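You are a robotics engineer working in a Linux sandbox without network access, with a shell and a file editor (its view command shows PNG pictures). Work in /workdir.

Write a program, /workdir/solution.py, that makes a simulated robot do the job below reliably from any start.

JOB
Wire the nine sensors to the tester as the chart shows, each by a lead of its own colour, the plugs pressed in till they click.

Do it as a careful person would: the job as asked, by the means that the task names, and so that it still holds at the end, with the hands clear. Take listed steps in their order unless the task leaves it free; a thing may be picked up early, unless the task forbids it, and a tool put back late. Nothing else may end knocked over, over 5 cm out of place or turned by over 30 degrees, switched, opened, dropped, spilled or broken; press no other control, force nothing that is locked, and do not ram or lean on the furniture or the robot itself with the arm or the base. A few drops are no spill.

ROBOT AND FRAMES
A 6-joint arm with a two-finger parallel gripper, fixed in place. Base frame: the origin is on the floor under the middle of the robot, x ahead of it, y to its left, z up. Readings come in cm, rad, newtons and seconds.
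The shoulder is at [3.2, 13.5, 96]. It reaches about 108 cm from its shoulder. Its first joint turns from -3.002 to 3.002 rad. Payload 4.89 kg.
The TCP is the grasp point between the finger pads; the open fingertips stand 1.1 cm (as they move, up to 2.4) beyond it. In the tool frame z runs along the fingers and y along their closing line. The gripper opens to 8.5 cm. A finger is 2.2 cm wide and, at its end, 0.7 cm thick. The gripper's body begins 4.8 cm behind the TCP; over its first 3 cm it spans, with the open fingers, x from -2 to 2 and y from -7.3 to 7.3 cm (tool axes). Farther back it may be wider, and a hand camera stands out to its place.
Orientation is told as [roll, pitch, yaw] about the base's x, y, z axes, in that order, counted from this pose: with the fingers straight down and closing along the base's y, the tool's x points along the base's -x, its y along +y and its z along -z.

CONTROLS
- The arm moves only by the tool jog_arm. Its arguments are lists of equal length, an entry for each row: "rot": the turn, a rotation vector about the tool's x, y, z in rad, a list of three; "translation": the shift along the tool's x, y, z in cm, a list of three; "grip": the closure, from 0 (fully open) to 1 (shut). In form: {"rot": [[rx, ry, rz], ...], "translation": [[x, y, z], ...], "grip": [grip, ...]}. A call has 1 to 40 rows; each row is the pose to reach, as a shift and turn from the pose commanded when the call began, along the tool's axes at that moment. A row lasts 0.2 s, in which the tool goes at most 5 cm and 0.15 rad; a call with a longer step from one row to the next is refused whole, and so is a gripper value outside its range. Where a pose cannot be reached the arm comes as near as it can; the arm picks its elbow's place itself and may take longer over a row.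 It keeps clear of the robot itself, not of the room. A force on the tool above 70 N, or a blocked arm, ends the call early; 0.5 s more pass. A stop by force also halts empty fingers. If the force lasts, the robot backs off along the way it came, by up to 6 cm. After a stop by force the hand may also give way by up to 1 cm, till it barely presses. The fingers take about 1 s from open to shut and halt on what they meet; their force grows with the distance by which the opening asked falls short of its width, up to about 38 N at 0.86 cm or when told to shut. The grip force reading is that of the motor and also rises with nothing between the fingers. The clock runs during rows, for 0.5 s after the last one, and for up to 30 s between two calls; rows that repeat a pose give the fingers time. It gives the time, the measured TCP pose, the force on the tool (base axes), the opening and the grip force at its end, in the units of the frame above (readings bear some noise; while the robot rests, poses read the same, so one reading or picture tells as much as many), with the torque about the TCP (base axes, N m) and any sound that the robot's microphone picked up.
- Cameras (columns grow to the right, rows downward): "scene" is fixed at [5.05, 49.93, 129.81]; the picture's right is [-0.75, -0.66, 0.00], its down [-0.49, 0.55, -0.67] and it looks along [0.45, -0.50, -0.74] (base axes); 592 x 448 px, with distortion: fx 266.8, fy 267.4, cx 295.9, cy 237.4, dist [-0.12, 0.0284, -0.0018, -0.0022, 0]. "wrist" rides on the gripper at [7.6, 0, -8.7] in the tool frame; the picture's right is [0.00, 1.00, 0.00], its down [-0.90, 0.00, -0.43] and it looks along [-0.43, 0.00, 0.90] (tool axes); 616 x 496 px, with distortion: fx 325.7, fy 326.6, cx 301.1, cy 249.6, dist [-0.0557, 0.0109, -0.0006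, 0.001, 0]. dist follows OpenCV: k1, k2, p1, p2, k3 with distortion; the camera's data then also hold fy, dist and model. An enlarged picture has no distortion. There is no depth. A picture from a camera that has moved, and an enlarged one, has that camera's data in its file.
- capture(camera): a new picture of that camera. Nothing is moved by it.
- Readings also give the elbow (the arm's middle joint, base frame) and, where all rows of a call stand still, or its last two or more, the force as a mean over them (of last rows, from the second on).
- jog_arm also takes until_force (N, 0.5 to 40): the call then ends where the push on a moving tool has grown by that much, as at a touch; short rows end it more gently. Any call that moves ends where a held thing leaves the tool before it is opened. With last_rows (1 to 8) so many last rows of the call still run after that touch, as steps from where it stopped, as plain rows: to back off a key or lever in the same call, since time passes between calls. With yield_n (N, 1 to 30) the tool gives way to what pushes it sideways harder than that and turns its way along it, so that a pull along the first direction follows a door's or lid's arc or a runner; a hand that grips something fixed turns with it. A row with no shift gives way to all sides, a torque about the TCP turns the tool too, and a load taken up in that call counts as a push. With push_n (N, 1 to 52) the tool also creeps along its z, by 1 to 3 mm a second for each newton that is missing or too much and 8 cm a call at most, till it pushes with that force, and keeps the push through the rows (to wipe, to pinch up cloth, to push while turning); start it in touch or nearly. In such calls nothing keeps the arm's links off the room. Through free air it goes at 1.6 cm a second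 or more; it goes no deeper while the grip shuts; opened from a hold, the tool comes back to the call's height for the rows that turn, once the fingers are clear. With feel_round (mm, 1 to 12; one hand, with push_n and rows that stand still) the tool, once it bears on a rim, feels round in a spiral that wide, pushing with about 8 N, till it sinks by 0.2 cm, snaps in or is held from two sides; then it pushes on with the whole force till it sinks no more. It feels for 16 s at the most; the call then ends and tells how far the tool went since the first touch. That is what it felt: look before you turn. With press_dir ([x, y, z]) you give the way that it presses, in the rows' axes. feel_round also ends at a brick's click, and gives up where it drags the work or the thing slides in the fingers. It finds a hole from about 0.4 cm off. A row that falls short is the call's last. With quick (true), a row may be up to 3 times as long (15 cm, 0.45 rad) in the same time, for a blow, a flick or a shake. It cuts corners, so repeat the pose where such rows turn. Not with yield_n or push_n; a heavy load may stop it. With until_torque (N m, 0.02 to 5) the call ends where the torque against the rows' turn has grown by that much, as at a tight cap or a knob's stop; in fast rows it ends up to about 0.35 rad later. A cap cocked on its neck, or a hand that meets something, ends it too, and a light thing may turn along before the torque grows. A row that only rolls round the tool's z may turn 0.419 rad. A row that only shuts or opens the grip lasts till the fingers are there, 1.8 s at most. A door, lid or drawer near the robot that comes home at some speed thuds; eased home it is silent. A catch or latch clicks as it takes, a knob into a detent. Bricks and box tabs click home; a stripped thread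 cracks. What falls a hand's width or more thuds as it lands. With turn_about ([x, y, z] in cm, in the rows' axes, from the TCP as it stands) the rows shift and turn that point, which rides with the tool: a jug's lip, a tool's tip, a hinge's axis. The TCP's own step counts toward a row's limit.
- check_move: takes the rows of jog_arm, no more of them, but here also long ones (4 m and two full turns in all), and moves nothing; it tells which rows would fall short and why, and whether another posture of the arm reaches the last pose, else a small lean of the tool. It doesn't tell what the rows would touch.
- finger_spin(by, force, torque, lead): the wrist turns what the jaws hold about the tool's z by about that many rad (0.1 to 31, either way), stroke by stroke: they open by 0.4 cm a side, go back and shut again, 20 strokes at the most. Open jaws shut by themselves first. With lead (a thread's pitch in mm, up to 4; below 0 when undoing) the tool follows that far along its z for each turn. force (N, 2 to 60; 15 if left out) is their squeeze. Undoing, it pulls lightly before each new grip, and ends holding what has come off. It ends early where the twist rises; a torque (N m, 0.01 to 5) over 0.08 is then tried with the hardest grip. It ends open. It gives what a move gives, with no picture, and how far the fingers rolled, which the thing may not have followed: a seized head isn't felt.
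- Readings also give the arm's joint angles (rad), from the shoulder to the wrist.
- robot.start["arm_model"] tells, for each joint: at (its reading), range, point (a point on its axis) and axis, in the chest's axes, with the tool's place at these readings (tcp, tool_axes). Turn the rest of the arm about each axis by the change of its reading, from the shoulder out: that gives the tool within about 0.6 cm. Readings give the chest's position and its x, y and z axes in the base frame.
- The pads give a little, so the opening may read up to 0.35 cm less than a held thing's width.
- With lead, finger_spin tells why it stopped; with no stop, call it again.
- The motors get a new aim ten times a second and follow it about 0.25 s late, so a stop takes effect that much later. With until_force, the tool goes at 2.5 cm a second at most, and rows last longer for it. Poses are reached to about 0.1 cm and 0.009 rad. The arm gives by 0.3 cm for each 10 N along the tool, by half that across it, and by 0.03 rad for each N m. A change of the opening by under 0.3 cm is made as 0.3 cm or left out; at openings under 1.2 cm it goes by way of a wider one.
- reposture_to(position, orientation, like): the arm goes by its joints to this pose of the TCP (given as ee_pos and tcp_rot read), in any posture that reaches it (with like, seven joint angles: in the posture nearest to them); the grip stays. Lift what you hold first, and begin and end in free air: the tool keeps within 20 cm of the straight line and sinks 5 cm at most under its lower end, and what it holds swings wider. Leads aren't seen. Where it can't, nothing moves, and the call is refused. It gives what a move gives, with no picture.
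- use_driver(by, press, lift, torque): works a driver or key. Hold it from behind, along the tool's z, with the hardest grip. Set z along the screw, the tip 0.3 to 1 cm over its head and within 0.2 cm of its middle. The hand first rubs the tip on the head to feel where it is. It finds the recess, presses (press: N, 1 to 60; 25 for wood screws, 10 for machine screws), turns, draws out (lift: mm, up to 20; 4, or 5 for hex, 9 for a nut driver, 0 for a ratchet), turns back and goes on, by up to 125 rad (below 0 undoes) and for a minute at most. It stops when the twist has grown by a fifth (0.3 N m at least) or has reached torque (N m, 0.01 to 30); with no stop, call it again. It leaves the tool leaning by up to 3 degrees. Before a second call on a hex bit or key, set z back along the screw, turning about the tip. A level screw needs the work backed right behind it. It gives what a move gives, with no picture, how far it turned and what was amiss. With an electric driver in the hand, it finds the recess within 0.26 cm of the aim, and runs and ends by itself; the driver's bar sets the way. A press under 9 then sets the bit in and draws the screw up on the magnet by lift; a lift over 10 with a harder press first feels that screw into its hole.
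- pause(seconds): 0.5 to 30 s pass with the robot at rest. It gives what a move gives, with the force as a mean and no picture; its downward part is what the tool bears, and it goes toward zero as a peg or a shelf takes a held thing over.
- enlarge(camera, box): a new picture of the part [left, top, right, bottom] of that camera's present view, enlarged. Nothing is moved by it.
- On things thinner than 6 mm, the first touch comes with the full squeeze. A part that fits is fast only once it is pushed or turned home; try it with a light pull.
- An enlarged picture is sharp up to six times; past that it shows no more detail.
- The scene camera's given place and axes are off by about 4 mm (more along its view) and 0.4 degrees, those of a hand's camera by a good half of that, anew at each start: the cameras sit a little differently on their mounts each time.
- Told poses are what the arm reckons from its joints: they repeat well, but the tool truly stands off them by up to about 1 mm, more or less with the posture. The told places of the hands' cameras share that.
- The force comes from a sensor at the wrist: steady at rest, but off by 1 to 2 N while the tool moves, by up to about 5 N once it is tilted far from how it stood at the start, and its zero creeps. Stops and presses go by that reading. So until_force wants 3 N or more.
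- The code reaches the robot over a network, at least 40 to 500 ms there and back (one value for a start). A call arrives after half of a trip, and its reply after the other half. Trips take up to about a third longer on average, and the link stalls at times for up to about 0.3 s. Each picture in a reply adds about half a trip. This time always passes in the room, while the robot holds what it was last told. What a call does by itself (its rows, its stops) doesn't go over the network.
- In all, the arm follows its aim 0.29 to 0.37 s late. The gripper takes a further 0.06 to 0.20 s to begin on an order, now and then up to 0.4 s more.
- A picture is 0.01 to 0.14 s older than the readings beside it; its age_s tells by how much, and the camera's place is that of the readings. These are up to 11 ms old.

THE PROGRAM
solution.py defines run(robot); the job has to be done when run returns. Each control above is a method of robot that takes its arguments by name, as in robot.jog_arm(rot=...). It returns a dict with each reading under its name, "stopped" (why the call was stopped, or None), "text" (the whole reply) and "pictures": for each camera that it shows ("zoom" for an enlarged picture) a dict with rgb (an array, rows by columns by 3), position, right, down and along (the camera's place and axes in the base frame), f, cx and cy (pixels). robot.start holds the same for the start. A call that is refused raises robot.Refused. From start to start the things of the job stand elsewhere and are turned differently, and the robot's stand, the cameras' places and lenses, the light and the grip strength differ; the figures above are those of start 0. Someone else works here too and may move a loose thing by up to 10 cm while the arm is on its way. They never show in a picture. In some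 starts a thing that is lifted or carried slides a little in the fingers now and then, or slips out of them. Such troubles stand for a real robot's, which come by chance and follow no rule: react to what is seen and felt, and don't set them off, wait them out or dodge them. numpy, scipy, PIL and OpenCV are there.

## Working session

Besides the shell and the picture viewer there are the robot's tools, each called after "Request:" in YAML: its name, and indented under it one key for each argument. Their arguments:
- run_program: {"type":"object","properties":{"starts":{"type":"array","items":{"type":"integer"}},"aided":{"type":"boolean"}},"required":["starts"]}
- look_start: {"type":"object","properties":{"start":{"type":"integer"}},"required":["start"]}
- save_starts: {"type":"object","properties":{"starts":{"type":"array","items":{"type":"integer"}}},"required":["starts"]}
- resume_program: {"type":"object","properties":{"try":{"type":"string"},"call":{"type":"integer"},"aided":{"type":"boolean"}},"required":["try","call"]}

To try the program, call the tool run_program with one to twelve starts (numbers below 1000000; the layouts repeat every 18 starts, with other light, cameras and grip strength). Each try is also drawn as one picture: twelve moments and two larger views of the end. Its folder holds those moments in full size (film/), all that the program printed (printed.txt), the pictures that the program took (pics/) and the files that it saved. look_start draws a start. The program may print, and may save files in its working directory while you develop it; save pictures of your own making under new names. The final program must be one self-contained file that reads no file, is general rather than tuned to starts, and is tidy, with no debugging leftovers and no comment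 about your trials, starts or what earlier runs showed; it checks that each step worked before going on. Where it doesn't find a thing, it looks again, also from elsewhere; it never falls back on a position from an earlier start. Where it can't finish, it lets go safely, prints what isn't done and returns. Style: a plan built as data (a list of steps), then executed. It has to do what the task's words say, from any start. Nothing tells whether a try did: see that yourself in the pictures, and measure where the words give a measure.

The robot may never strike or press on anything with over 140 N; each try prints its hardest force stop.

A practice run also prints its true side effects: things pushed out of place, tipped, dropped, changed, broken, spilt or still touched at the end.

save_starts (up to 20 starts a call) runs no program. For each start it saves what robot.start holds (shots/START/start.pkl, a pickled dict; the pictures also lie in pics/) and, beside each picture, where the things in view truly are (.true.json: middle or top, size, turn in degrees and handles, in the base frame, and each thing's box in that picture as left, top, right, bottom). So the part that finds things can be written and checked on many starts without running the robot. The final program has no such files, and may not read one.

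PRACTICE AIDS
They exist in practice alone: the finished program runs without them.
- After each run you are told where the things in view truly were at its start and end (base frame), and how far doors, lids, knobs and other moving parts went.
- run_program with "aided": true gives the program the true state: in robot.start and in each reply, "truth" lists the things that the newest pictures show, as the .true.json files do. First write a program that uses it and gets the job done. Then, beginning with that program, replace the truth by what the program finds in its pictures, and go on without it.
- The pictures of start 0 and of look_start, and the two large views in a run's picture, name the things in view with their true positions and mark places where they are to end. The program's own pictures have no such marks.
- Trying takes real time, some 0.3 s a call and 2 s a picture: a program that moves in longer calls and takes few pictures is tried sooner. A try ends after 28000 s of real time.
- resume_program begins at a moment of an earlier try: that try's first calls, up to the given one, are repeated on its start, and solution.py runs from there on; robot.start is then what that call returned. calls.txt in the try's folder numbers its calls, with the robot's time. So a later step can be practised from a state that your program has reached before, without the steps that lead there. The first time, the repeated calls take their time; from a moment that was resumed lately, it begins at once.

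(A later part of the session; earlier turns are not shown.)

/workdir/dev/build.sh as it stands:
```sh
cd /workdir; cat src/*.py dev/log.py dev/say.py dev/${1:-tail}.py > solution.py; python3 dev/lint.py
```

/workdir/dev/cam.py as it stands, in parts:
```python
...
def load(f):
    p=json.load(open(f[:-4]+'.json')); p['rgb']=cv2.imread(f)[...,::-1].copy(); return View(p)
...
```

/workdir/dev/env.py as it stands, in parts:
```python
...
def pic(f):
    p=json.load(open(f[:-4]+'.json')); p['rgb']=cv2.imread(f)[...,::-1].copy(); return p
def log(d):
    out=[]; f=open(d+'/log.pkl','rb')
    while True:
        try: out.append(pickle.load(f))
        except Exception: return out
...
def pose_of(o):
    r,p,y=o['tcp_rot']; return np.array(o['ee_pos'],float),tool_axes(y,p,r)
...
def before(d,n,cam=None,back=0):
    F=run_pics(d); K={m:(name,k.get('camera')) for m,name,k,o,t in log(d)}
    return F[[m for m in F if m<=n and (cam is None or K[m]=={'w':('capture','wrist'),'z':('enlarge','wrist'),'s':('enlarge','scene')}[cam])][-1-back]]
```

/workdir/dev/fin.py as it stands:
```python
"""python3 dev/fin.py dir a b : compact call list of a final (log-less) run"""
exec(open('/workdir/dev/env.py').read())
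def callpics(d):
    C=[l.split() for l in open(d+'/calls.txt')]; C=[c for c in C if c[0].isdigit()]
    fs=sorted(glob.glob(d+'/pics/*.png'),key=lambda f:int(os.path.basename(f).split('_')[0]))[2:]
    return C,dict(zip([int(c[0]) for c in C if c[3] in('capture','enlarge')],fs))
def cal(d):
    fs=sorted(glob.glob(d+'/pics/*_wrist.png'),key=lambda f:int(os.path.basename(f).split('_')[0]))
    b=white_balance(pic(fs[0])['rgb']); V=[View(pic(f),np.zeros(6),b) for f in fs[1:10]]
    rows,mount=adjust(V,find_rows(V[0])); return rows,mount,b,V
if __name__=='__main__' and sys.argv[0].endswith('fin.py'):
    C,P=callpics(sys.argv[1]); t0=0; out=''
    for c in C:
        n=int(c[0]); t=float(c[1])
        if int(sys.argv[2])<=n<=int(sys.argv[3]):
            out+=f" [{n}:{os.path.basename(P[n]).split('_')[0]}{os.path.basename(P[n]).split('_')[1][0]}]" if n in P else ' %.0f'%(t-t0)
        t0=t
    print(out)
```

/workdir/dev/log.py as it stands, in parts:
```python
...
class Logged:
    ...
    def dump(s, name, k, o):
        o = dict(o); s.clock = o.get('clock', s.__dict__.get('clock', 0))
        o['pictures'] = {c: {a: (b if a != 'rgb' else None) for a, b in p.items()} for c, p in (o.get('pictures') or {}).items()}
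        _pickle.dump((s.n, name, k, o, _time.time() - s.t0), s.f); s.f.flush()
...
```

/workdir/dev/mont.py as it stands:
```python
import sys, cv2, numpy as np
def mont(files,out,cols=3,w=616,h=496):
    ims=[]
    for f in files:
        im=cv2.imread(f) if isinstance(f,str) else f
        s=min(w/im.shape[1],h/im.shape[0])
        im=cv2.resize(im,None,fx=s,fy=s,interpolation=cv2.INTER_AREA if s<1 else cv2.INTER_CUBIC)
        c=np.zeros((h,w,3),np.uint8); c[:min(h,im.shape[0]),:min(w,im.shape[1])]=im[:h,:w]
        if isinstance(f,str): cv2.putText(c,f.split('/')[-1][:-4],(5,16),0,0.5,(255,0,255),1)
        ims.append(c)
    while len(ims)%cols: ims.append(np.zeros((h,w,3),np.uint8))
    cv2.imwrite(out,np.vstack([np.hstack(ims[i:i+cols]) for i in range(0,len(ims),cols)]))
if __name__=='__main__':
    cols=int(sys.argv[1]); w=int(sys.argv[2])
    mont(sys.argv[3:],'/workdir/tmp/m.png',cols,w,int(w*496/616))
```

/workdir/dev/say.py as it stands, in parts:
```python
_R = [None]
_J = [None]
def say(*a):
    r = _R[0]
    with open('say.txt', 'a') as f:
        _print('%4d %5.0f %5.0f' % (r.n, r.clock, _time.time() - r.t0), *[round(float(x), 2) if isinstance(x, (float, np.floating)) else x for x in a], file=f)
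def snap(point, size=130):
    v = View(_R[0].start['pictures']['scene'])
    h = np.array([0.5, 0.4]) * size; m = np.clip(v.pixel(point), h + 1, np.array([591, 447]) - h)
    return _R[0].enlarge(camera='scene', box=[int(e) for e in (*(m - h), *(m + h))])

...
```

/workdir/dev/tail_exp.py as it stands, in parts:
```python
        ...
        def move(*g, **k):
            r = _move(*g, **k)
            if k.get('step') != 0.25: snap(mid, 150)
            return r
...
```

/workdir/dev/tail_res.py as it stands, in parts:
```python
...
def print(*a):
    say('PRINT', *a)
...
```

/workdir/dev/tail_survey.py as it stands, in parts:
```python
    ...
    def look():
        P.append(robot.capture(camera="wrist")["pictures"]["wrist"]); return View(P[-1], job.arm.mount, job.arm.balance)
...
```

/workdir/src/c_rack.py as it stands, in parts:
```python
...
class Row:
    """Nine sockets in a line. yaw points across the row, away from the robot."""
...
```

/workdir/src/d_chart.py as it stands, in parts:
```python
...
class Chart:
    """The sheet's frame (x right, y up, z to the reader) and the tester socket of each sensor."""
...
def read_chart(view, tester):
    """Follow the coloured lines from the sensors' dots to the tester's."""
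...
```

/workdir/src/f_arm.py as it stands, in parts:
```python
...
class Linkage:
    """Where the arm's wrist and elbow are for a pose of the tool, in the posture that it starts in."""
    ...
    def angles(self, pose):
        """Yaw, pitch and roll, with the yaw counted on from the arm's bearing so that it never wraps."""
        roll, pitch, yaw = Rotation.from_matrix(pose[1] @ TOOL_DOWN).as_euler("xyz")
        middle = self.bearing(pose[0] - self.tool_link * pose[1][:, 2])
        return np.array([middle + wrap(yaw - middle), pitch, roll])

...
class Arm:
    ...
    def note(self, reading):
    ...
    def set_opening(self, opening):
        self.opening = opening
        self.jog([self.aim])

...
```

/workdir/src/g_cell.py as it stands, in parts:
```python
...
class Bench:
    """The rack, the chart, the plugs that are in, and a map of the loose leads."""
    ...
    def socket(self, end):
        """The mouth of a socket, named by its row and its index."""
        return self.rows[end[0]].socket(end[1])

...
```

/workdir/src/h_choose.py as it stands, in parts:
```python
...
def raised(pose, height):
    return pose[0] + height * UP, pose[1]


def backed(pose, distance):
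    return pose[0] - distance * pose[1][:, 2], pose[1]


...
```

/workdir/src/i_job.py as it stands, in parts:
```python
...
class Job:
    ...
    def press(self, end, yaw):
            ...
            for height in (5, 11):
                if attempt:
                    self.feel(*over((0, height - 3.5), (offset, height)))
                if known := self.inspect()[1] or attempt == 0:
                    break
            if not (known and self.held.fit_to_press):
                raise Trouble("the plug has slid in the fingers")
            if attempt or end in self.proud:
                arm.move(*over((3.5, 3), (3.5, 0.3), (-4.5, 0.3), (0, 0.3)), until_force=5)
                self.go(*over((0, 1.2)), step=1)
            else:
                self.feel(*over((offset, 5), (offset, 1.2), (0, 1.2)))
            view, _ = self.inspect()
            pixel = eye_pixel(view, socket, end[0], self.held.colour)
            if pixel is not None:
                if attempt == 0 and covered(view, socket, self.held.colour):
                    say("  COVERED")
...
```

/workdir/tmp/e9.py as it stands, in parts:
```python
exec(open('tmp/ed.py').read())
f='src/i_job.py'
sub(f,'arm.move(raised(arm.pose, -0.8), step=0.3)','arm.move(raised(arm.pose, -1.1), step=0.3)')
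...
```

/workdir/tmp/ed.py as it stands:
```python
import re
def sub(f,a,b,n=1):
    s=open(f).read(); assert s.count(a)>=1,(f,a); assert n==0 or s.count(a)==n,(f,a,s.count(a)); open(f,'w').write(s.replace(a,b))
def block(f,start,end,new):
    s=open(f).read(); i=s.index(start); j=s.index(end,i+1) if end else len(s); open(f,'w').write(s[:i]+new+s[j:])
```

```bash
cd /workdir && python3 - <<'EOF'
exec(open('tmp/ed.py').read())
sub('src/i_job.py','(3.5, 0.3), (-4.5, 0.3), (0, 0.3)','(3.5, 0.2), (-4.5, 0.2), (0, 0.2)')
EOF
sh dev/build.sh; mkdir -p bak/r033 && cp src/* bak/r033/; cat dev/audit.py dev/brief.py
```

```text
import pickle,sys
for d in sys.argv[1:]:
    f=open(d+'/log.pkl','rb'); H=[]; F=0
    while True:
        try: n,name,k,o,t=pickle.load(f)
        except Exception: break
        if o.get('heard'): H.append((n,o['heard']))
    s=sum(h.count('snap') for n,h in H); print(d[5:],'net',s-sum(h.count('pop') for n,h in H),[x for x in H if x[1]!='snap'])
import sys,re
flat=1
for d in sys.argv[1:]:
    out='== '+d
    for l in open(d+'/say.txt'):
        w=l.split()
        if len(w)<4 or not w[0].isdigit():
            if 'Error' in l or 'line' in l: out+='\n!! '+l.strip()
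            continue
        t=w[3]; last=w[:3]
        if t=='WIRE': out+=f"\n[{w[0]}] {w[4]} c{float(w[6]):.0f}{'C'*(w[7]=='True')}:"
        elif t=='flat': flat=float(w[4])
        elif t=='close': close=float(w[4])
        elif t=='pick': out+=f" P{float(w[4]):.0f}"+(f"/c{float(w[5]):.0f}" if float(w[5])>1.5 else '')
        elif t=='MATE':
            v=[float(w[i]) for i in (5,7,9,11,13)]; out+=' M<%d>(%.0f %.0f t%.0f'%(int(w[0]),*v[:3])+(' d%.0f r%.0f'%tuple(v[3:]) if max(map(abs,v[3:]))>12 else '')+')'
        elif t=='held':
            v=re.findall(r'-?\d+\.\d*',l.split('held')[1]); h=(f'{float(v[3]):.0f}' if len(v)>3 else '-')
            m=re.search(r' h(-?\d+)( y\S+)?$',out)
            if not(m and h!='-' and abs(int(m.group(1))-int(h))<3): out+=' h'+h
        elif t=='yaw': out+=' y%.0f'%float(w[4])+('/%.0f'%float(w[6]) if w[5]=='lane' or float(w[6])>1 else '')
        elif t=='push':
            z=float(re.findall(r'\[([-\d\.e ]+)\]',l)[0].split()[2])
            if '] True' in l: out+='*' if w[4]!='0.3' else ' *'
            else: out+=(' ' if w[4]=='0.3' else '>')+('%.1f'%z).replace('0.','.')
        elif t=='HOLE': out+=' H%.0f'%float(w[4])
        elif t=='PULL': out+=' pull%.0f'%float(w[4])
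        elif t=='SHOULDER':
            a=[x.split() for x in re.findall(r'\[([-\d\.e ]+)\]',l)]; out+=' S(w%.1f z%.1f F%.0f)'%(float(w[4]),float(a[0][2]),float(a[1][2]))+'*'*('True' in l)
        elif t=='STOP': out+=f' X<{w[0]}>'
        elif t=='UNJOINED': out+=' U'
        elif t=='REGRIP': out+=' RG'
        elif t=='RETREAT': out+=' R'
        elif t=='TROUBLE' or 'Another attempt' in l: out+=f" !<{w[0]}>{'_'.join(w[-4:])}"
        elif t=='fits' and w[4]=='[]': out+=' m-'
        elif t=='DOUBT': out+=' D'+w[4]
        elif t.isupper(): out+=f' <{w[0]}>'+' '.join(w[3:])
    print(out+f'  end {last}')
```

Request:
run_program:
  starts: [118,119,32,35,38,43,45,70]
  aided: true

```text
start 118: the program ran to its end; ended at 1506 s after 618 calls; force stops 0; side effects: none; picture: runs/033_start118/film.png
truly, at the start (base frame, cm): red lead middle [60.9, 19.4, 74.3]; red plug middle [61.0, 9.9, 74.7], turned -79.0 degrees; red plug middle [64.9, 10.8, 74.7], turned -42.0 degrees; yellow lead middle [54.6, 22.1, 74.3]; yellow plug middle [53.3, 12.7, 74.7], turned -87.0 degrees; yellow plug middle [57.3, 13.0, 74.7], turned -51.0 degrees; blue lead middle [57.9, -30.3, 74.5]; blue plug middle [59.2, -20.8, 74.7], turned 141.0 degrees; blue plug middle [62.8, -22.5, 74.7], turned -27.0 degrees; red lead middle [75.7, 29.5, 74.3]; red plug middle [69.9, 22.0, 74.7], turned -117.0 degrees; red plug middle [73.5, 20.3, 74.7], turned -81.0 degrees; yellow lead middle [56.6, -19.4, 74.5]; yellow plug middle [55.8, -13.9, 74.7], turned 60.0 degrees; yellow plug middle [59.8, -13.7, 74.7], turned -22.0 degrees; blue lead middle [74.1, -41.7, 74.3]
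truly, at the end (base frame, cm): red lead middle [73.5, -4.1, 87.1]; red plug middle [70.5, -14.0, 82.0], turned -91.0 degrees; red plug middle [81.0, 2.0, 82.4], turned 56.0 degrees; yellow lead middle [75.5, -12.1, 89.1]; yellow plug middle [70.5, -18.1, 82.0], turned -105.0 degrees; yellow plug middle [81.0, -6.0, 82.4], turned 48.0 degrees; blue lead middle [79.4, -5.3, 85.0]; blue plug middle [70.6, 2.0, 82.1], turned -75.0 degrees; blue plug middle [81.0, -14.0, 82.5], turned -176.0 degrees; red lead middle [75.5, 11.6, 88.4]; red plug middle [70.5, 9.9, 82.0], turned -89.0 degrees; red plug middle [81.0, 6.0, 82.4], turned 54.0 degrees; yellow lead middle [76.1, -9.6, 83.3]; yellow plug middle [70.5, -6.1, 82.1], turned 141.0 degrees; yellow plug middle [81.0, -10.0, 82.4], turned 32.0 degrees; blue lead middle [75.9, -18.5, 84.9]

start 119: the program ran to its end; ended at 1461 s after 577 calls; force stops 0; side effects: none; picture: runs/033_start119/film.png
truly, at the start (base frame, cm): red lead middle [65.0, 24.3, 74.4]; red plug middle [65.9, 14.9, 74.7], turned -153.0 degrees; red plug middle [69.5, 16.6, 74.7], turned -71.0 degrees; yellow lead middle [65.7, 32.5, 74.3]; yellow plug middle [66.9, 23.2, 74.7], turned 114.0 degrees; yellow plug middle [70.7, 24.5, 74.7], turned -24.0 degrees; blue lead middle [67.8, -40.8, 74.5]; blue plug middle [64.5, -32.0, 74.7], turned -90.0 degrees; blue plug middle [68.0, -31.3, 74.7], turned -79.0 degrees; red lead middle [74.0, 32.4, 74.3]; red plug middle [76.0, 23.2, 74.7], turned -67.0 degrees; red plug middle [79.6, 24.8, 74.7], turned -31.0 degrees; yellow lead middle [75.0, -11.3, 74.3]; yellow plug middle [69.9, -3.8, 74.7], turned -101.0 degrees; yellow plug middle [73.3, -1.7, 74.7], turned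 94.0 degrees; blue lead middle [82.3, -41.0, 74.3]
truly, at the end (base frame, cm): red lead middle [86.9, -1.2, 87.3]; red plug middle [80.5, -9.0, 82.0], turned -105.0 degrees; red plug middle [91.0, 7.0, 82.4], turned -92.0 degrees; yellow lead middle [84.7, -4.9, 85.4]; yellow plug middle [80.5, -13.0, 82.0], turned -106.0 degrees; yellow plug middle [91.0, -1.0, 82.4], turned -177.0 degrees; blue lead middle [89.1, -17.0, 84.2]; blue plug middle [80.5, -17.0, 82.0], turned 75.0 degrees; blue plug middle [91.0, -13.0, 82.4], turned 6.0 degrees; red lead middle [84.4, 15.4, 89.7]; red plug middle [80.4, 15.1, 82.1], turned -90.0 degrees; yellow lead middle [84.9, 5.0, 82.4]; yellow plug middle [80.5, 11.1, 82.1], turned -75.0 degrees; yellow plug middle [91.0, 3.0, 82.4], turned 62.0 degrees; blue lead middle [83.4, -2.7, 86.9]; blue plug middle [80.5, 7.0, 82.0], turned -90.0 degrees

start 32: the program ran to its end; ended at 1303 s after 530 calls; force stops 0; side effects: none; picture: runs/033_start32/film.png
truly, at the start (base frame, cm): red lead middle [53.4, 19.0, 74.3]; red plug middle [48.9, 10.5, 74.7], turned 73.0 degrees; red plug middle [52.8, 9.8, 74.7], turned 6.0 degrees; yellow lead middle [48.0, 33.6, 74.3]; yellow plug middle [48.2, 24.2, 74.7], turned -78.0 degrees; yellow plug middle [52.1, 25.1, 74.7], turned -109.0 degrees; blue lead middle [51.7, -41.6, 74.3]; blue plug middle [49.4, -32.4, 74.7], turned -59.0 degrees; blue plug middle [53.4, -32.3, 74.7], turned 12.0 degrees; red lead middle [72.9, 30.7, 74.5]; red plug middle [66.0, 24.5, 74.7], turned -46.0 degrees; red plug middle [69.4, 21.8, 74.7], turned -17.0 degrees; yellow lead middle [55.8, -7.4, 74.3]; yellow plug middle [55.0, 2.1, 74.7], turned -94.0 degrees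; yellow plug middle [58.9, 1.6, 74.7], turned -29.0 degrees; blue lead middle [70.3, -41.1, 74.3]
truly, at the end (base frame, cm): red lead middle [71.3, -7.1, 89.3]; red plug middle [65.6, -14.0, 82.1], turned -104.0 degrees; red plug middle [76.0, 1.9, 82.5], turned -122.0 degrees; yellow lead middle [69.1, -11.6, 86.8]; yellow plug middle [76.0, -10.0, 82.4], turned -42.0 degrees; yellow plug middle [65.5, -6.0, 82.0], turned 106.0 degrees; blue lead middle [68.4, -8.0, 87.6]; blue plug middle [65.5, 2.0, 82.0], turned -89.0 degrees; blue plug middle [76.0, -14.0, 82.4], turned 125.0 degrees; red lead middle [70.3, 11.6, 89.0]; red plug middle [65.5, 9.9, 82.0], turned -89.0 degrees; red plug middle [76.0, 6.0, 82.4], turned 31.0 degrees; yellow lead middle [69.4, -1.7, 85.6]; yellow plug middle [65.5, 6.0, 82.1], turned -74.0 degrees; yellow plug middle [76.0, -2.0, 82.4], turned 145.0 degrees; blue lead middle [70.5, -23.3, 89.1]

start 35: the program ran to its end; ended at 1364 s after 536 calls; force stops 0; side effects: none; picture: runs/033_start35/film.png
truly, at the start (base frame, cm): red lead middle [69.5, 35.5, 74.5]; red plug middle [63.7, 28.1, 74.7], turned -39.0 degrees; red plug middle [67.3, 26.2, 74.7], turned 27.0 degrees; yellow lead middle [52.2, 37.1, 74.3]; yellow plug middle [54.3, 27.9, 74.7], turned -97.0 degrees; yellow plug middle [57.9, 29.5, 74.7], turned -55.0 degrees; blue lead middle [57.9, -22.6, 74.4]; blue plug middle [58.7, -13.2, 74.7], turned -168.0 degrees; blue plug middle [62.6, -14.2, 74.7], turned 172.0 degrees; red lead middle [70.7, 40.6, 75.7]; red plug middle [71.2, 31.2, 74.9], turned -173.0 degrees; red plug middle [73.4, 32.1, 74.9], turned -163.0 degrees; yellow lead middle [59.6, -5.6, 74.3]; yellow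 plug middle [55.1, 2.7, 74.7], turned 90.0 degrees; yellow plug middle [59.0, 3.8, 74.7], turned -83.0 degrees; blue lead middle [74.2, -34.0, 74.3]
truly, at the end (base frame, cm): red lead middle [73.7, 5.6, 86.7]; red plug middle [70.5, -4.0, 82.0], turned -106.0 degrees; red plug middle [81.0, 12.0, 82.4], turned 64.0 degrees; yellow lead middle [74.8, -0.3, 86.5]; yellow plug middle [70.5, -8.0, 82.0], turned -106.0 degrees; yellow plug middle [81.0, 4.0, 82.4], turned -178.0 degrees; blue lead middle [73.3, 2.2, 87.4]; blue plug middle [70.5, 12.0, 82.0], turned -90.0 degrees; blue plug middle [81.0, -4.0, 82.4], turned 123.0 degrees; red lead middle [75.6, 16.6, 86.4]; red plug middle [81.0, 16.0, 82.4], turned 175.0 degrees; red plug middle [70.5, 20.0, 82.0], turned 106.0 degrees; yellow lead middle [74.2, 8.6, 85.3]; yellow plug middle [70.6, 16.0, 82.1], turned -75.0 degrees; yellow plug middle [81.0, 8.0, 82.5], turned 129.0 degrees; blue lead middle [75.6, -13.4, 88.8]

start 38: the program ran to its end; ended at 1522 s after 586 calls; force stops 0; side effects: none; picture: runs/033_start38/film.png
truly, at the start (base frame, cm): red lead middle [59.9, 26.1, 74.5]; red plug middle [59.0, 16.2, 74.7], turned 164.0 degrees; red plug middle [62.3, 17.7, 74.7], turned -98.0 degrees; yellow lead middle [50.6, 15.0, 74.3]; yellow plug middle [49.2, 5.7, 74.7], turned -88.0 degrees; yellow plug middle [53.2, 5.9, 74.7], turned -52.0 degrees; blue lead middle [49.7, -37.7, 74.3]; blue plug middle [48.4, -28.3, 74.7], turned -91.0 degrees; blue plug middle [52.4, -28.5, 74.7], turned -26.0 degrees; red lead middle [63.7, 24.9, 75.7]; red plug middle [67.5, 16.3, 74.7], turned -155.0 degrees; red plug middle [68.9, 17.5, 74.9], turned -142.0 degrees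; yellow lead middle [51.2, -15.5, 74.3]; yellow plug middle [50.3, -6.1, 74.7], turned -93.0 degrees; yellow plug middle [54.2, -6.6, 74.7], turned -28.0 degrees; blue lead middle [68.1, -46.0, 74.4]
truly, at the end (base frame, cm): red lead middle [68.1, -9.2, 87.7]; red plug middle [65.5, -19.0, 82.0], turned -91.0 degrees; red plug middle [76.0, -3.0, 82.4], turned 56.0 degrees; yellow lead middle [71.9, -9.0, 83.7]; yellow plug middle [65.5, -11.0, 82.0], turned -105.0 degrees; yellow plug middle [76.0, -15.0, 82.4], turned 30.0 degrees; blue lead middle [69.0, -12.6, 87.5]; blue plug middle [65.5, -3.0, 82.0], turned -75.0 degrees; blue plug middle [76.0, -19.0, 82.4], turned 117.0 degrees; red lead middle [68.7, 0.7, 87.9]; red plug middle [76.0, 5.0, 82.4], turned -41.0 degrees; red plug middle [65.5, -7.0, 82.0], turned -90.0 degrees; yellow lead middle [69.1, -15.2, 86.8]; yellow plug middle [76.0, -11.0, 82.4], turned -132.0 degrees; yellow plug middle [65.5, -23.0, 82.0], turned 73.0 degrees; blue lead middle [70.8, -28.4, 88.6]

start 43: the program ran to its end; ended at 1609 s after 651 calls; force stops 0; side effects: none; picture: runs/033_start43/film.png
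truly, at the start (base frame, cm): red lead middle [58.6, 30.0, 74.3]; red plug middle [58.7, 20.6, 74.7], turned -78.0 degrees; red plug middle [62.6, 21.5, 74.7], turned -42.0 degrees; yellow lead middle [69.7, 37.4, 74.3]; yellow plug middle [66.9, 28.4, 74.7], turned -97.0 degrees; yellow plug middle [70.9, 28.0, 74.7], turned -60.0 degrees; blue lead middle [57.1, -21.3, 74.3]; blue plug middle [59.2, -12.0, 74.7], turned -23.0 degrees; blue plug middle [62.8, -13.7, 74.7], turned 9.0 degrees; red lead middle [82.8, 42.9, 74.3]; red plug middle [77.6, 34.7, 74.7], turned 108.0 degrees; red plug middle [81.8, 33.7, 74.7], turned -142.0 degrees; yellow lead middle [63.6, -6.1, 74.3]; yellow plug middle [63.8, 3.5, 74.7], turned -81.0 degrees; yellow plug middle [67.5, 1.8, 74.7], turned -69.0 degrees; blue lead middle [81.6, -35.1, 74.7]
truly, at the end (base frame, cm): red lead middle [78.9, 5.7, 87.3]; red plug middle [75.5, -4.0, 82.0], turned -91.0 degrees; red plug middle [86.0, 12.0, 82.4], turned 71.0 degrees; yellow lead middle [83.2, 15.4, 84.1]; yellow plug middle [75.5, 16.0, 82.0], turned -105.0 degrees; yellow plug middle [86.0, 8.0, 82.4], turned -104.0 degrees; blue lead middle [78.5, 2.8, 88.6]; blue plug middle [75.5, 12.0, 82.1], turned -90.0 degrees; blue plug middle [86.0, -4.0, 82.4], turned 109.0 degrees; red lead middle [79.1, 16.1, 88.0]; red plug middle [75.5, 8.0, 82.0], turned -102.0 degrees; red plug middle [86.0, 20.0, 82.4], turned 86.0 degrees; yellow lead middle [80.6, -0.7, 82.6]; yellow plug middle [86.0, 4.0, 82.5], turned -19.0 degrees; yellow plug middle [75.5, -8.1, 82.1], turned 74.0 degrees; blue lead middle [82.5, -4.0, 89.0]

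start 45: the program ran to its end; ended at 1852 s after 694 calls; force stops 0; side effects: none; picture: runs/033_start45/film.png
truly, at the start (base frame, cm): red lead middle [63.5, 19.4, 74.3]; red plug middle [62.9, 9.8, 74.7], turned 69.0 degrees; red plug middle [66.3, 11.9, 74.7], turned -119.0 degrees; yellow lead middle [60.6, 34.3, 74.3]; yellow plug middle [57.9, 25.2, 74.7], turned -107.0 degrees; yellow plug middle [61.9, 24.9, 74.7], turned 174.0 degrees; blue lead middle [67.7, -29.3, 74.6]; blue plug middle [63.4, -22.2, 74.7], turned -117.0 degrees; blue plug middle [67.2, -21.0, 74.7], turned -31.0 degrees; red lead middle [78.0, 34.4, 74.3]; red plug middle [78.0, 25.0, 74.7], turned -79.0 degrees; red plug middle [81.9, 25.8, 74.7], turned -43.0 degrees; yellow lead middle [66.4, -18.3, 75.0]; yellow plug middle [62.5, -14.3, 74.7], turned 179.0 degrees; yellow plug middle [66.4, -13.6, 74.7], turned -145.0 degrees; blue lead middle [76.8, -44.1, 74.3]
truly, at the end (base frame, cm): red lead middle [83.9, -7.4, 85.4]; red plug middle [75.5, -14.0, 82.0], turned -104.0 degrees; red plug middle [86.0, 2.0, 82.4], turned -147.0 degrees; yellow lead middle [79.9, -10.9, 86.0]; yellow plug middle [75.5, -18.0, 82.0], turned -106.0 degrees; yellow plug middle [86.0, -6.1, 82.5], turned -178.0 degrees; blue lead middle [78.0, -7.9, 86.1]; blue plug middle [75.5, 1.9, 82.1], turned -89.0 degrees; blue plug middle [86.0, -14.0, 82.5], turned 102.0 degrees; red lead middle [80.2, 6.5, 86.3]; red plug middle [86.0, 6.0, 82.5], turned 175.0 degrees; red plug middle [75.5, 10.1, 82.1], turned 106.0 degrees; yellow lead middle [82.2, -0.3, 84.7]; yellow plug middle [75.5, 6.1, 82.1], turned -150.0 degrees; yellow plug middle [86.0, -2.0, 82.4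], turned 60.0 degrees; blue lead middle [79.1, -16.6, 88.5]

start 70: the program ran to its end; ended at 1407 s after 548 calls; force stops 0; side effects: none; picture: runs/033_start70/film.png
truly, at the start (base frame, cm): red lead middle [56.3, 18.8, 74.8]; red plug middle [49.4, 12.0, 74.7], turned 57.0 degrees; red plug middle [53.2, 10.7, 74.7], turned 152.0 degrees; yellow lead middle [49.0, 30.3, 74.3]; yellow plug middle [51.5, 21.2, 74.7], turned -93.0 degrees; yellow plug middle [55.1, 23.1, 74.7], turned 118.0 degrees; blue lead middle [54.2, -35.1, 74.3]; blue plug middle [52.1, -25.8, 74.7], turned -86.0 degrees; blue plug middle [56.1, -25.8, 74.7], turned -21.0 degrees; red lead middle [57.3, 25.9, 74.3]; red plug middle [61.0, 17.2, 74.7], turned 105.0 degrees; red plug middle [64.3, 19.5, 74.7], turned 6.0 degrees; yellow lead middle [52.5, -5.4, 74.3]; yellow plug middle [50.6, 3.8, 74.7], turned -88.0 degrees; yellow plug middle [54.6, 3.8, 74.7], turned -23.0 degrees; blue lead middle [71.0, -40.3, 74.3]
truly, at the end (base frame, cm): red lead middle [73.7, -7.0, 86.5]; red plug middle [65.5, -14.0, 82.0], turned -90.0 degrees; red plug middle [76.0, 2.0, 82.4], turned -11.0 degrees; yellow lead middle [70.9, -4.5, 89.2]; yellow plug middle [65.5, -6.0, 82.0], turned -104.0 degrees; yellow plug middle [76.0, -10.0, 82.4], turned 9.0 degrees; blue lead middle [68.4, -7.6, 87.1]; blue plug middle [65.5, 2.0, 82.0], turned -90.0 degrees; blue plug middle [76.0, -14.0, 82.4], turned 124.0 degrees; red lead middle [70.3, 6.8, 86.3]; red plug middle [76.0, 6.0, 82.4], turned 175.0 degrees; red plug middle [65.5, 10.0, 82.0], turned 105.0 degrees; yellow lead middle [69.1, -9.6, 86.2]; yellow plug middle [76.0, -6.0, 82.4], turned -133.0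 degrees; yellow plug middle [65.5, -18.0, 82.0], turned 74.0 degrees; blue lead middle [70.6, -23.7, 88.6]
```

```bash
cd /workdir; cp -r runs/033_* keep/; python3 dev/audit.py runs/033_*; cat dev/odd.py | head -30; for d in runs/033_*; do echo "== $d"; grep -E "PRINT|RISES|COVERED|RESEAT|UNPLUG|MISS|PINCH|SHOULDER|RETREAT|Error" $d/say.txt | awk '{ $2="";$3=""; printf "%s |", substr($0,1,($4=="RETREAT"||$4=="MISS"||$4=="SHOULDER")?14:90)}'; echo; done
```

```text
033_start118 net 18 [(50, 'pop'), (176, 'thud')]
033_start119 net 18 []
033_start32 net 18 []
033_start35 net 18 [(80, 'thud')]
033_start38 net 18 []
033_start43 net 18 [(444, 'thud')]
033_start45 net 16 [(467, 'pop'), (553, 'pop')]
033_start70 net 18 []
"""brief, but only wires that were not routine"""
import sys,re,subprocess
t=subprocess.run(['python3','/workdir/dev/brief.py',*sys.argv[1:]],capture_output=True,text=True).stdout
ok=re.compile(r'^\[\d+\] \S+ c-?\d: P(60|55|50)\S* h\d+ \S{0,4}\* y\S+ M<\d+>\([^)]*\)( P(60|55|50)\S*)+ h\d+ y\S+ \S{0,4}\*')
for l in t.split('\n'):
    m=ok.match(l)
    print(' ok'+l[m.end():] if m else '\n'+re.sub(r'/m0\.\d,0\.[89]','',l),end='')
print()
== runs/033_start118
50   UNPLUGGED |92   SHOULDER  |93   SHOULDER  |174   PRINT Another attempt at 3-G: the plug sits badly in the fingers. |616   RISES |618   PRINT All nine sensors are wired. |
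== runs/033_start119
272   COVERED |401   RETREAT  |402   RETREAT  |403   RETREAT  |404   RETREAT  |405   RETREAT  |575   RISES t2:0.09 |577   PRINT All nine sensors are wired. |
== runs/033_start32
462   RETREAT  |463   RETREAT  |464   RETREAT  |465   RETREAT  |466   RETREAT  |528   RISES t1:0.09 t3:0.09 t4:0.10 |530   PRINT All nine sensors are wired. |
== runs/033_start35
209   MISS [ 0 |218   PINCH 0.56 [-2.8 2.1 -0. ] |534   RISES t4:0.14 |536   PRINT All nine sensors are wired. |
== runs/033_start38
444   MISS [-0 |453   PINCH 0.56 [ 3.24 5.05 -0. ] |462   MISS [-0 |462   PRINT Another attempt at 4-A: the fingers did not get hold of the plug. |472   MISS [0. |481   PINCH 0.56 [ 1.89 2.94 -0. ] |492   MISS [ 0 |492   PRINT Another attempt at 4-A: the fingers did not get hold of the plug. |584   RISES |586   PRINT All nine sensors are wired. |
== runs/033_start43
401   MISS [-0 |410   PINCH 0.56 [ 0.9 -3.38 -0. ] |411   PRINT Another attempt at 9-H: something is in the way. |421   MISS [ 0 |430   PINCH 0.56 [-1.48 5.81 0. ] |460   SHOULDER |461   SHOULDER |508   RETREAT  |509   RETREAT  |510   RETREAT  |511   RETREAT  |512   RETREAT  |513   RETREAT  |514   RETREAT  |515   RETREAT  |516   RETREAT  |517   RETREAT  |518   RETREAT  |519   RETREAT  |519   PRINT Another attempt at 9-H: the hand is caught. |523   RETREAT  |524   RETREAT  |525   RETREAT  |526   RETREAT  |527   RETREAT  |528   RETREAT  |537   MISS [-0 |537   PRINT Another attempt at 6-J: the fingers did not get hold of the plug. |604   SHOULDER |605   SHOULDER |649   RISES t8:0.09 |651   PRINT All nine sensors are wired. |
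== runs/033_start45
462   RETREAT  |463   RETREAT  |464   RETREAT  |465   RETREAT  |466   RETREAT  |467   RETREAT  |468   RETREAT  |493   RISES s5:inf |493   RESEAT ('sensor', 4) 16 17 |549   RISES t7:0.08 |555   PRINT Another attempt at 5-F: something is in the way. |606   PRINT Wiring 5-F: no lead of that colour can be got at. |630   RISES |668   PRINT Wiring 5-F: no lead of that colour can be got at. |692   RISES |694   PRINT Not wired: 5-F. |
== runs/033_start70
173   PRINT Another attempt at 7-C: the plug sits badly in the fingers. |546   RISES |548   PRINT All nine sensors are wired. |
```

```bash
cd /workdir; python3 dev/brief.py runs/033_start{45,43,32,119} | grep -E " R |==" | cut -c1-330; python3 - <<'EOF'
exec(open('/workdir/dev/env.py').read())
def cl(d,a,b):
    for n,name,k,o,t in log(d):
        if a<=n<=b and 'ee_pos' in o: print(n,np.round(o['ee_pos'],1),np.degrees(o['tcp_rot']).round()[1:],o['ft_force'],o['width'],o.get('heard') or '',(o['stopped'] or '')[11:17])
cl('runs/033_start45',459,469); cl('runs/033_start32',459,467); cl('runs/033_start119',398,406); cl('runs/033_start43',505,529)
F=[before('runs/033_start45',461,'z'),before('runs/033_start32',461,'z'),before('runs/033_start119',400,'z'),before('runs/033_start43',507,'z'),before('runs/033_start43',521,'s'),before('runs/033_start45',557,'s'),before('runs/033_start45',481,'w'),before('runs/033_start45',620,'w')]
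mont(F,'tmp/m.png',4,470,380)
EOF
```

```text
== runs/033_start45
[439] 6-J c1: P50/c3 h49 -.2 * R R R R R R R y-82/-125 <493>RISES s5:inf <493>RESEAT ('sensor', 4) 16 17 M<505>(22 -2 t-9) P50 h52 y86 * <549>RISES t7:0.08 X<554> X<555> !<555>is_in_the_way. X<557> X<558> m- m- m- m- m- <606>PRINT Wiring 5-F: no lead of that colour can be got at. <630>RISES m- m- m- m- <668>PRINT Wiring 5-F: no 
== runs/033_start43
[417] 9-H c-1: P60/c4 <421>MISS [ 0.06 -0.06 1.17] 2.6 <430>PINCH 0.56 [-1.48 5.81 0. ] P60/c2 h60 -.4 -.9 H9 S(w0.4 z0.4 F37) S(w0.4 z0.4 F55) h68 -.5 * y75/125 M<487>(20 -4 t-17) P50/c3 h50 y-2/3 -.5 * R R R R R R R R R R R R !<519>the_hand_is_caught. R R R R R R
== runs/033_start32
[440] 4-A c-1: P60 h60 -.6 * R R R R R y90/125 M<473>(22 -2 t14 d25 r-2) P55 P15/c5 h32 RG h61 y-131 -.8 * <528>RISES t1:0.09 t3:0.09 t4:0.10 <530>PRINT All nine sensors are wired.  end ['530', '1303', '1963']
== runs/033_start119
[379] 3-G c1: P60 h60 -.4 * R R R R R y-90/-125 M<412>(22 -1 t-9) P50 h52 y86 -.5 *
459 [75.2 -7.8 83.8] [-42. -84.] [4.0, -1.1, 4.4] 1.39  
460 [75.2 -7.9 83.9] [-42. -84.] [-0.6, -0.1, 2.2] 2.61  
461 [75.  -7.2 84.2] [-43. -84.] [0.0, -1.5, -3.0] 2.55  row 1:
462 [75.  -7.2 84.4] [-43. -83.] [-0.9, -1.7, -4.9] 2.55  row 1:
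463 [75.  -7.2 84.4] [-43. -83.] [-1.0, -2.2, -5.5] 2.55  row 1:
464 [75.  -7.1 84.5] [-43. -84.] [-1.0, -2.8, -6.4] 2.55  row 1:
465 [75.1 -7.2 84.5] [-43. -84.] [-1.6, -2.0, -6.5] 2.55  row 1:
466 [74.9 -7.1 84.5] [-43. -84.] [-1.3, -2.6, -6.6] 2.55  row 1:
467 [75.  -7.1 84.8] [-43. -84.] [-0.2, 0.1, -0.2] 2.61 pop row 1:
468 [74.2 -1.7 86.7] [-43. -84.] [-0.1, -0.7, 2.3] 2.61  row 2:
469 [ 75.5 -11.1  99.6] [-42. -84.] [-0.1, 0.2, -0.3] 2.61  
459 [65.5 -3.9 83.8] [-31.  90.] [2.6, 1.9, 2.1] 1.41  
460 [65.4 -4.  83.8] [-30.  90.] [-0.5, -0.3, 2.8] 2.56  
461 [65.4 -6.  87.1] [-31.  90.] [-0.7, 0.2, -0.2] 2.56  
462 [65.4 -6.  88. ] [-31.  90.] [-1.2, 0.9, -1.7] 2.56  row 2:
463 [65.5 -6.  88.1] [-32.  90.] [-0.9, 0.3, -3.0] 2.53  row 2:
464 [65.6 -6.6 87.9] [-31.  91.] [-0.6, 1.2, -2.2] 2.53  row 1:
465 [62.6 -6.  88.3] [-31.  90.] [2.1, 1.6, -1.4] 2.56  row 2:
466 [66.  -6.  88.2] [-31.  90.] [-0.8, 0.4, -1.1] 2.56  row 2:
467 [ 65.4  -3.  100.2] [-31.  90.] [0.5, -1.0, 1.8] 2.59  
398 [80.5  8.8 83.8] [-32. -91.] [4.2, 3.7, -0.4] 1.4  
399 [80.5  8.7 83.8] [-32. -91.] [0.9, 1.5, 1.6] 2.6  
400 [80.5 10.9 87.2] [-32. -91.] [1.1, 0.7, -0.5] 2.6  
401 [80.5 10.8 88. ] [-32. -91.] [1.9, 0.9, -2.2] 2.56  row 2:
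402 [80.5 10.8 88.2] [-32. -90.] [1.8, 0.6, -2.0] 2.56  row 2:
403 [80.5 11.9 88. ] [-32. -91.] [1.2, -0.1, -4.6] 2.56  row 1:
404 [82.6 11.1 88.1] [-32. -90.] [0.4, -0.5, -4.3] 2.56  row 1:
405 [77.5 10.9 88.2] [-32. -91.] [3.8, 0.4, -1.9] 2.56  row 3:
406 [ 80.4   7.9 100.2] [-32. -91.] [1.5, 1.7, 0.3] 2.6  
505 [83.9 -7.9 84.2] [-42.  -2.] [1.6, -2.5, -0.4] 1.4  
506 [83.9 -7.8 84.2] [-42.  -2.] [1.3, -0.1, -0.8] 2.6  
507 [81.1 -7.8 87.1] [-42.  -2.] [1.7, 0.4, -1.3] 2.6  
508 [81.2 -7.8 90.1] [-42.  -2.] [2.2, 0.8, -3.8] 2.56  row 2:
509 [81.2 -7.9 90.1] [-42.  -1.] [1.9, 1.1, -3.8] 2.56  row 2:
510 [78.2 -7.8 88.7] [-41.  -1.] [3.6, 0.7, -3.1] 2.56  row 2:
511 [81.2 -4.8 90.3] [-43.  -1.] [2.1, -0.3, -2.7] 2.56  row 2:
512 [ 81.  -10.8  88.3] [-42.  -1.] [2.2, 1.1, -2.4] 2.56  row 3:
513 [84.1 -8.  90.3] [-42.  -2.] [1.1, 0.4, -3.3] 2.6  row 2:
514 [78.2 -7.8 88.7] [-42.  -1.] [2.4, 0.4, -2.7] 2.56  row 3:
515 [87.1 -8.1 90. ] [-42.  -2.] [0.1, 0.3, -4.1] 2.6  row 4:
516 [83.4 -4.1 88.9] [-42.  -1.] [0.4, 0.5, 0.3] 2.6  row 2:
517 [ 81.  -13.8  93.9] [-42.  -1.] [0.7, 1.6, -3.0] 2.52  row 5:
518 [81.3 -7.9 97.1] [-42.  -2.] [2.1, 0.3, -7.1] 2.56  row 5:
519 [81.3 -7.8 97. ] [-42.  -2.] [2.8, 0.3, -16.5] 2.56  row 5:
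521 [81.5 -7.8 96.6] [-41.  -2.] [1.3, 0.3, -4.9] 3.35  
522 [81.1 -7.8 96.8] [-42.  -2.] [2.2, 0.4, -7.1] 3.35  row 1:
523 [81.2 -7.8 96.8] [-42.  -1.] [1.2, 0.4, -7.1] 3.35  row 1:
524 [81.2 -7.8 96.9] [-42.  -1.] [1.4, 0.5, -8.3] 3.35  row 1:
525 [81.  -7.8 96.9] [-42.  -1.] [1.7, 0.4, -7.3] 3.35  row 1:
526 [81.  -7.8 97. ] [-42.  -1.] [1.4, 0.7, -9.4] 3.35  row 1:
527 [81. -8. 97.] [-42.  -1.] [1.1, 0.4, -9.3] 3.35  row 1:
528 [81.  -7.8 97. ] [-42.  -2.] [1.0, 0.8, -9.2] 3.35  row 1:
529 [ 72.2  -7.4 113.5] [-42.  -2.] [1.0, -0.2, -1.6] 3.35  
```

View /workdir/tmp/m.png

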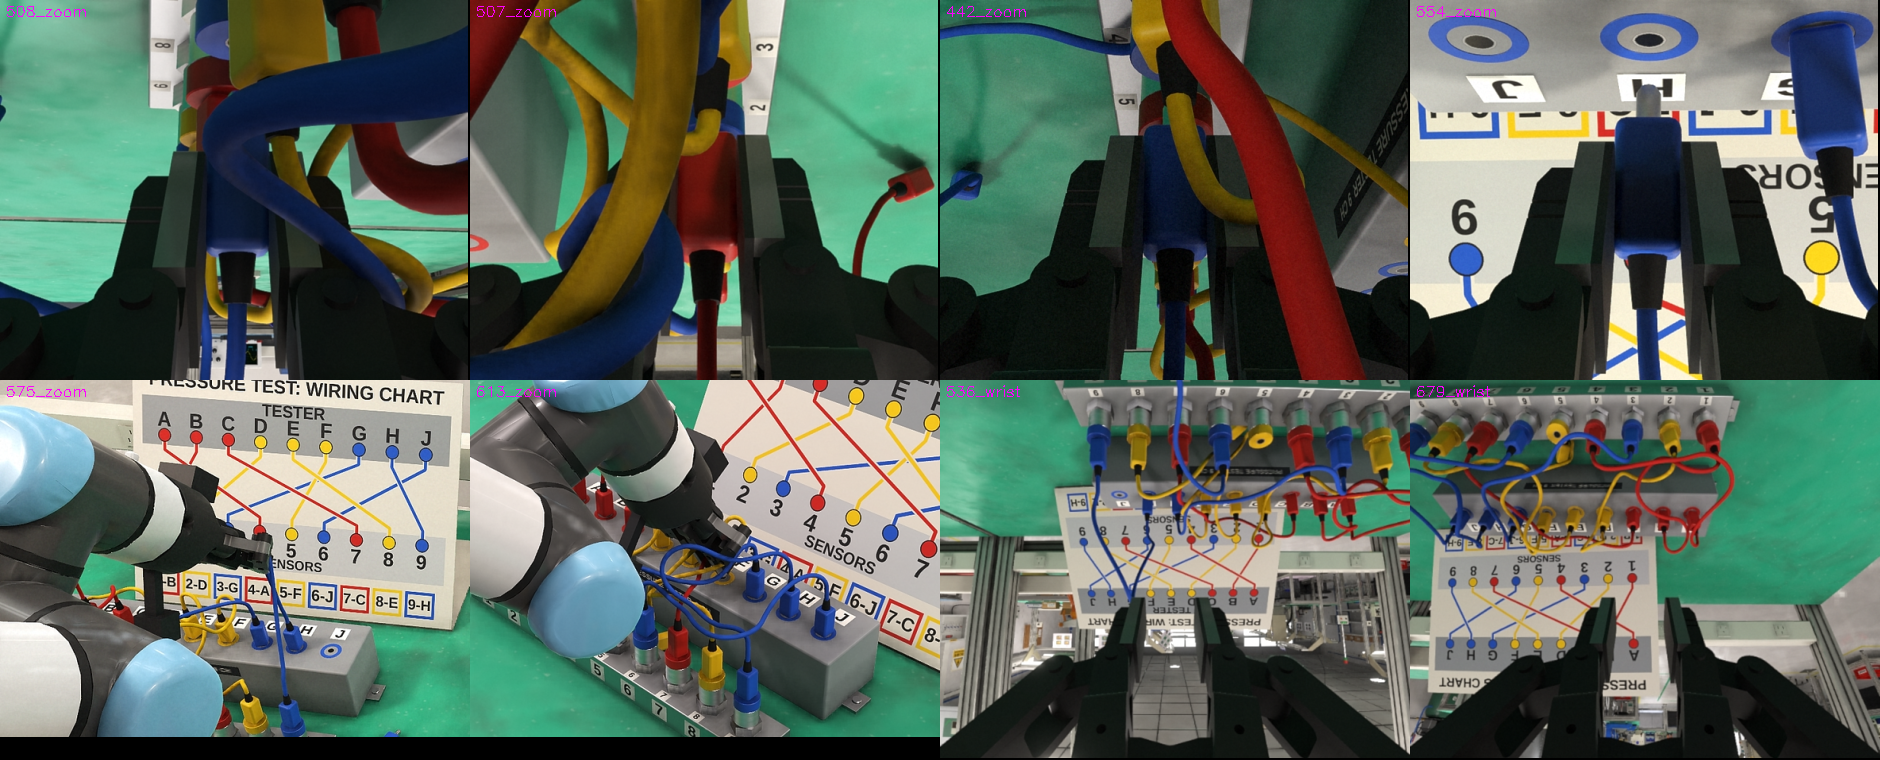

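```bash
cd /workdir; ls shots | tr '\n' ' '; cat > dev/tail_hook.py <<'EOF'

_print = print
def print(*a):
    say('PRINT', *a)
def st(tag):
    a=_J[0].arm; say(tag,a.pose[0],np.degrees(a.reading['tcp_rot']).round(),a.force,a.width,a.reading.get('heard') or '',(a.reading['stopped'] or '')[11:17])
def both(size=90):
    a=_J[0].arm; a.look(); snap(a.pose[0]-4*a.pose[1][:,2],size)
EOF
cat > dev/mkhook.py <<'EOF'
"""python3 dev/mkhook.py body.py : resume build that knows several runs, told apart by the pose"""
exec(open('/workdir/dev/fin.py').read())
import base64
CASES=eval(open('/workdir/dev/hookcases.txt').read()); out=[]
for d,call in CASES:
    f=f'/workdir/tmp/hook_{d}_{call}.pkl'
    if not os.path.exists(f):
        rows,mount,b,V=cal('keep/'+d); chart=read_chart(V[3],rows['tester']); L=log('keep/'+d)
        st=L[0][3]; st.pop('truth',None); seated={}; link=Linkage(st)
        for c,p in st['pictures'].items(): p['rgb']=pic(f'keep/{d}/pics/000_{c}.png')['rgb'].shape
        for n,name,k,o,t in L:
            if n<=call and 'ee_pos' in o:
                pose=pose_of(o)
                if 'snap' in str(o.get('heard')):
                    c=pose[0]+pose[1]@[-.5,0,2.3]
                    seated[min(((k,i) for k in rows for i in range(9)),key=lambda e:np.linalg.norm(rows[e[0]].socket(e[1])-c))]=link.angles(pose)[0]
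        pickle.dump((pose[0],st,{k:(r.middle,r.yaw) for k,r in rows.items()},mount,b,(chart.origin,chart.axes,chart.wiring),seated),open(f,'wb'))
    out.append(pickle.load(open(f,'rb')))
open('/workdir/dev/tail_res.py','w').write(open('/workdir/dev/tail_hook.py').read()+f'''
import base64 as _b64
_BLOB={base64.b64encode(pickle.dumps(out))!r}
def run(robot):
    import traceback
    robot = _R[0] = Logged(robot)
    try:
        now=robot.pause(seconds=0.5)
        _,st,rows,mount,bal,chart,seated=min(_pickle.loads(_b64.b64decode(_BLOB)),key=lambda c:np.linalg.norm(c[0]-now['ee_pos']))
        for p in st['pictures'].values(): p['rgb']=np.zeros(p['rgb'],np.uint8)
        robot.start=st
        job=_J[0]=Job(robot); arm=job.arm; arm.mount,arm.balance=mount,bal
        arm.note(now); arm.aim=arm.pose; arm.opening=arm.width*(arm.width>2)
        job.bench=Bench(arm.linkage,{{k:Row(*r) for k,r in rows.items()}},Chart(*chart))
        job.bench.seated=seated; arm.latched=len(seated)
        body(job)
    except Exception:
        say(traceback.format_exc()[-600:])
'''+open(sys.argv[1]).read())
os.system('sh /workdir/dev/build.sh tail_res')
EOF
echo "[('033_start119',398),('033_start32',459),('033_start45',459),('033_start43',505)]" > dev/hookcases.txt
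cat > tmp/body7.py <<'EOF'
def body(job):
    arm=job.arm; both(); arm.set_opening(2.6); st('open'); 
    arm.move(backed(arm.aim,4),until_force=5); st('back'); both()
    arm.move(raised(arm.aim,12),until_force=4); st('up'); both()
EOF
python3 dev/mkhook.py tmp/body7.py
```

```text
0 1 10 11 118 119 12 13 14 15 16 17 2 3 4 5 6 7 8 9 
```

Request:
resume_program:
  try: "033_start119"
  call: 398
  aided: true

```text
start 119: the program ran to its end; ended at 1016 s after 10 calls; force stops 0; side effects: pt lead3 is still touched; pt lead6 is still touched; picture: runs/034_start119/film.png
truly, at the start (base frame, cm): red lead middle [65.0, 24.3, 74.4]; red plug middle [65.9, 14.9, 74.7], turned -153.0 degrees; red plug middle [69.5, 16.6, 74.7], turned -71.0 degrees; yellow lead middle [65.7, 32.5, 74.3]; yellow plug middle [66.9, 23.2, 74.7], turned 114.0 degrees; yellow plug middle [70.7, 24.5, 74.7], turned -24.0 degrees; blue lead middle [67.8, -40.8, 74.5]; blue plug middle [64.5, -32.0, 74.7], turned -90.0 degrees; blue plug middle [68.0, -31.3, 74.7], turned -79.0 degrees; red lead middle [74.0, 32.4, 74.3]; red plug middle [76.0, 23.2, 74.7], turned -67.0 degrees; red plug middle [79.6, 24.8, 74.7], turned -31.0 degrees; yellow lead middle [75.0, -11.3, 74.3]; yellow plug middle [69.9, -3.8, 74.7], turned -101.0 degrees; yellow plug middle [73.3, -1.7, 74.7], turned 94.0 degrees; blue lead middle [82.3, -41.0, 74.3]
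truly, at the end (base frame, cm): red lead middle [86.8, -1.1, 87.3]; red plug middle [80.5, -9.0, 82.0], turned -105.0 degrees; red plug middle [91.0, 7.0, 82.4], turned -92.0 degrees; yellow lead middle [84.4, -5.1, 85.2]; yellow plug middle [80.5, -13.0, 82.0], turned -106.0 degrees; yellow plug middle [91.0, -1.0, 82.4], turned -177.0 degrees; blue lead middle [74.1, 5.3, 75.8]; blue plug middle [65.9, -2.4, 74.7], turned -23.0 degrees; blue plug middle [65.9, 12.7, 74.7], turned -27.0 degrees; red lead middle [85.0, 14.5, 90.3]; red plug middle [80.5, 15.0, 82.0], turned -90.0 degrees; red plug middle [91.0, 11.0, 82.4], turned 91.0 degrees; yellow lead middle [84.9, 5.0, 82.4]; yellow plug middle [80.5, 11.1, 82.1], turned -75.0 degrees; yellow plug middle [91.0, 3.0, 82.4], turned 62.0 degrees; blue lead middle [74.0, 0.0, 80.7]
```

Request:
resume_program:
  try: "033_start32"
  call: 459
  aided: true

```text
start 32: the program ran to its end; ended at 1167 s after 10 calls; force stops 0; side effects: pt lead0 is still touched; pt lead2 is still touched; pt lead4 is still touched; picture: runs/035_start32/film.png
truly, at the start (base frame, cm): red lead middle [53.4, 19.0, 74.3]; red plug middle [48.9, 10.5, 74.7], turned 73.0 degrees; red plug middle [52.8, 9.8, 74.7], turned 6.0 degrees; yellow lead middle [48.0, 33.6, 74.3]; yellow plug middle [48.2, 24.2, 74.7], turned -78.0 degrees; yellow plug middle [52.1, 25.1, 74.7], turned -109.0 degrees; blue lead middle [51.7, -41.6, 74.3]; blue plug middle [49.4, -32.4, 74.7], turned -59.0 degrees; blue plug middle [53.4, -32.3, 74.7], turned 12.0 degrees; red lead middle [72.9, 30.7, 74.5]; red plug middle [66.0, 24.5, 74.7], turned -46.0 degrees; red plug middle [69.4, 21.8, 74.7], turned -17.0 degrees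; yellow lead middle [55.8, -7.4, 74.3]; yellow plug middle [55.0, 2.1, 74.7], turned -94.0 degrees; yellow plug middle [58.9, 1.6, 74.7], turned -29.0 degrees; blue lead middle [70.3, -41.1, 74.3]
truly, at the end (base frame, cm): red lead middle [71.6, -7.4, 89.8]; red plug middle [65.6, -13.9, 82.1], turned -104.0 degrees; red plug middle [75.9, 1.9, 82.5], turned -122.0 degrees; yellow lead middle [69.2, -11.6, 87.0]; yellow plug middle [76.0, -10.0, 82.4], turned -42.0 degrees; yellow plug middle [65.5, -6.0, 82.0], turned 106.0 degrees; blue lead middle [69.4, -8.0, 88.0]; blue plug middle [65.5, 2.0, 82.0], turned -89.0 degrees; blue plug middle [76.0, -14.0, 82.4], turned 125.0 degrees; red lead middle [70.3, 11.2, 89.5]; red plug middle [65.5, 9.9, 82.0], turned -89.0 degrees; red plug middle [76.0, 6.0, 82.4], turned 31.0 degrees; yellow lead middle [70.2, -2.0, 85.4]; yellow plug middle [65.5, 5.9, 82.1], turned -74.0 degrees; yellow plug middle [76.0, -2.0, 82.4], turned 145.0 degrees; blue lead middle [70.5, -23.3, 89.1]
```

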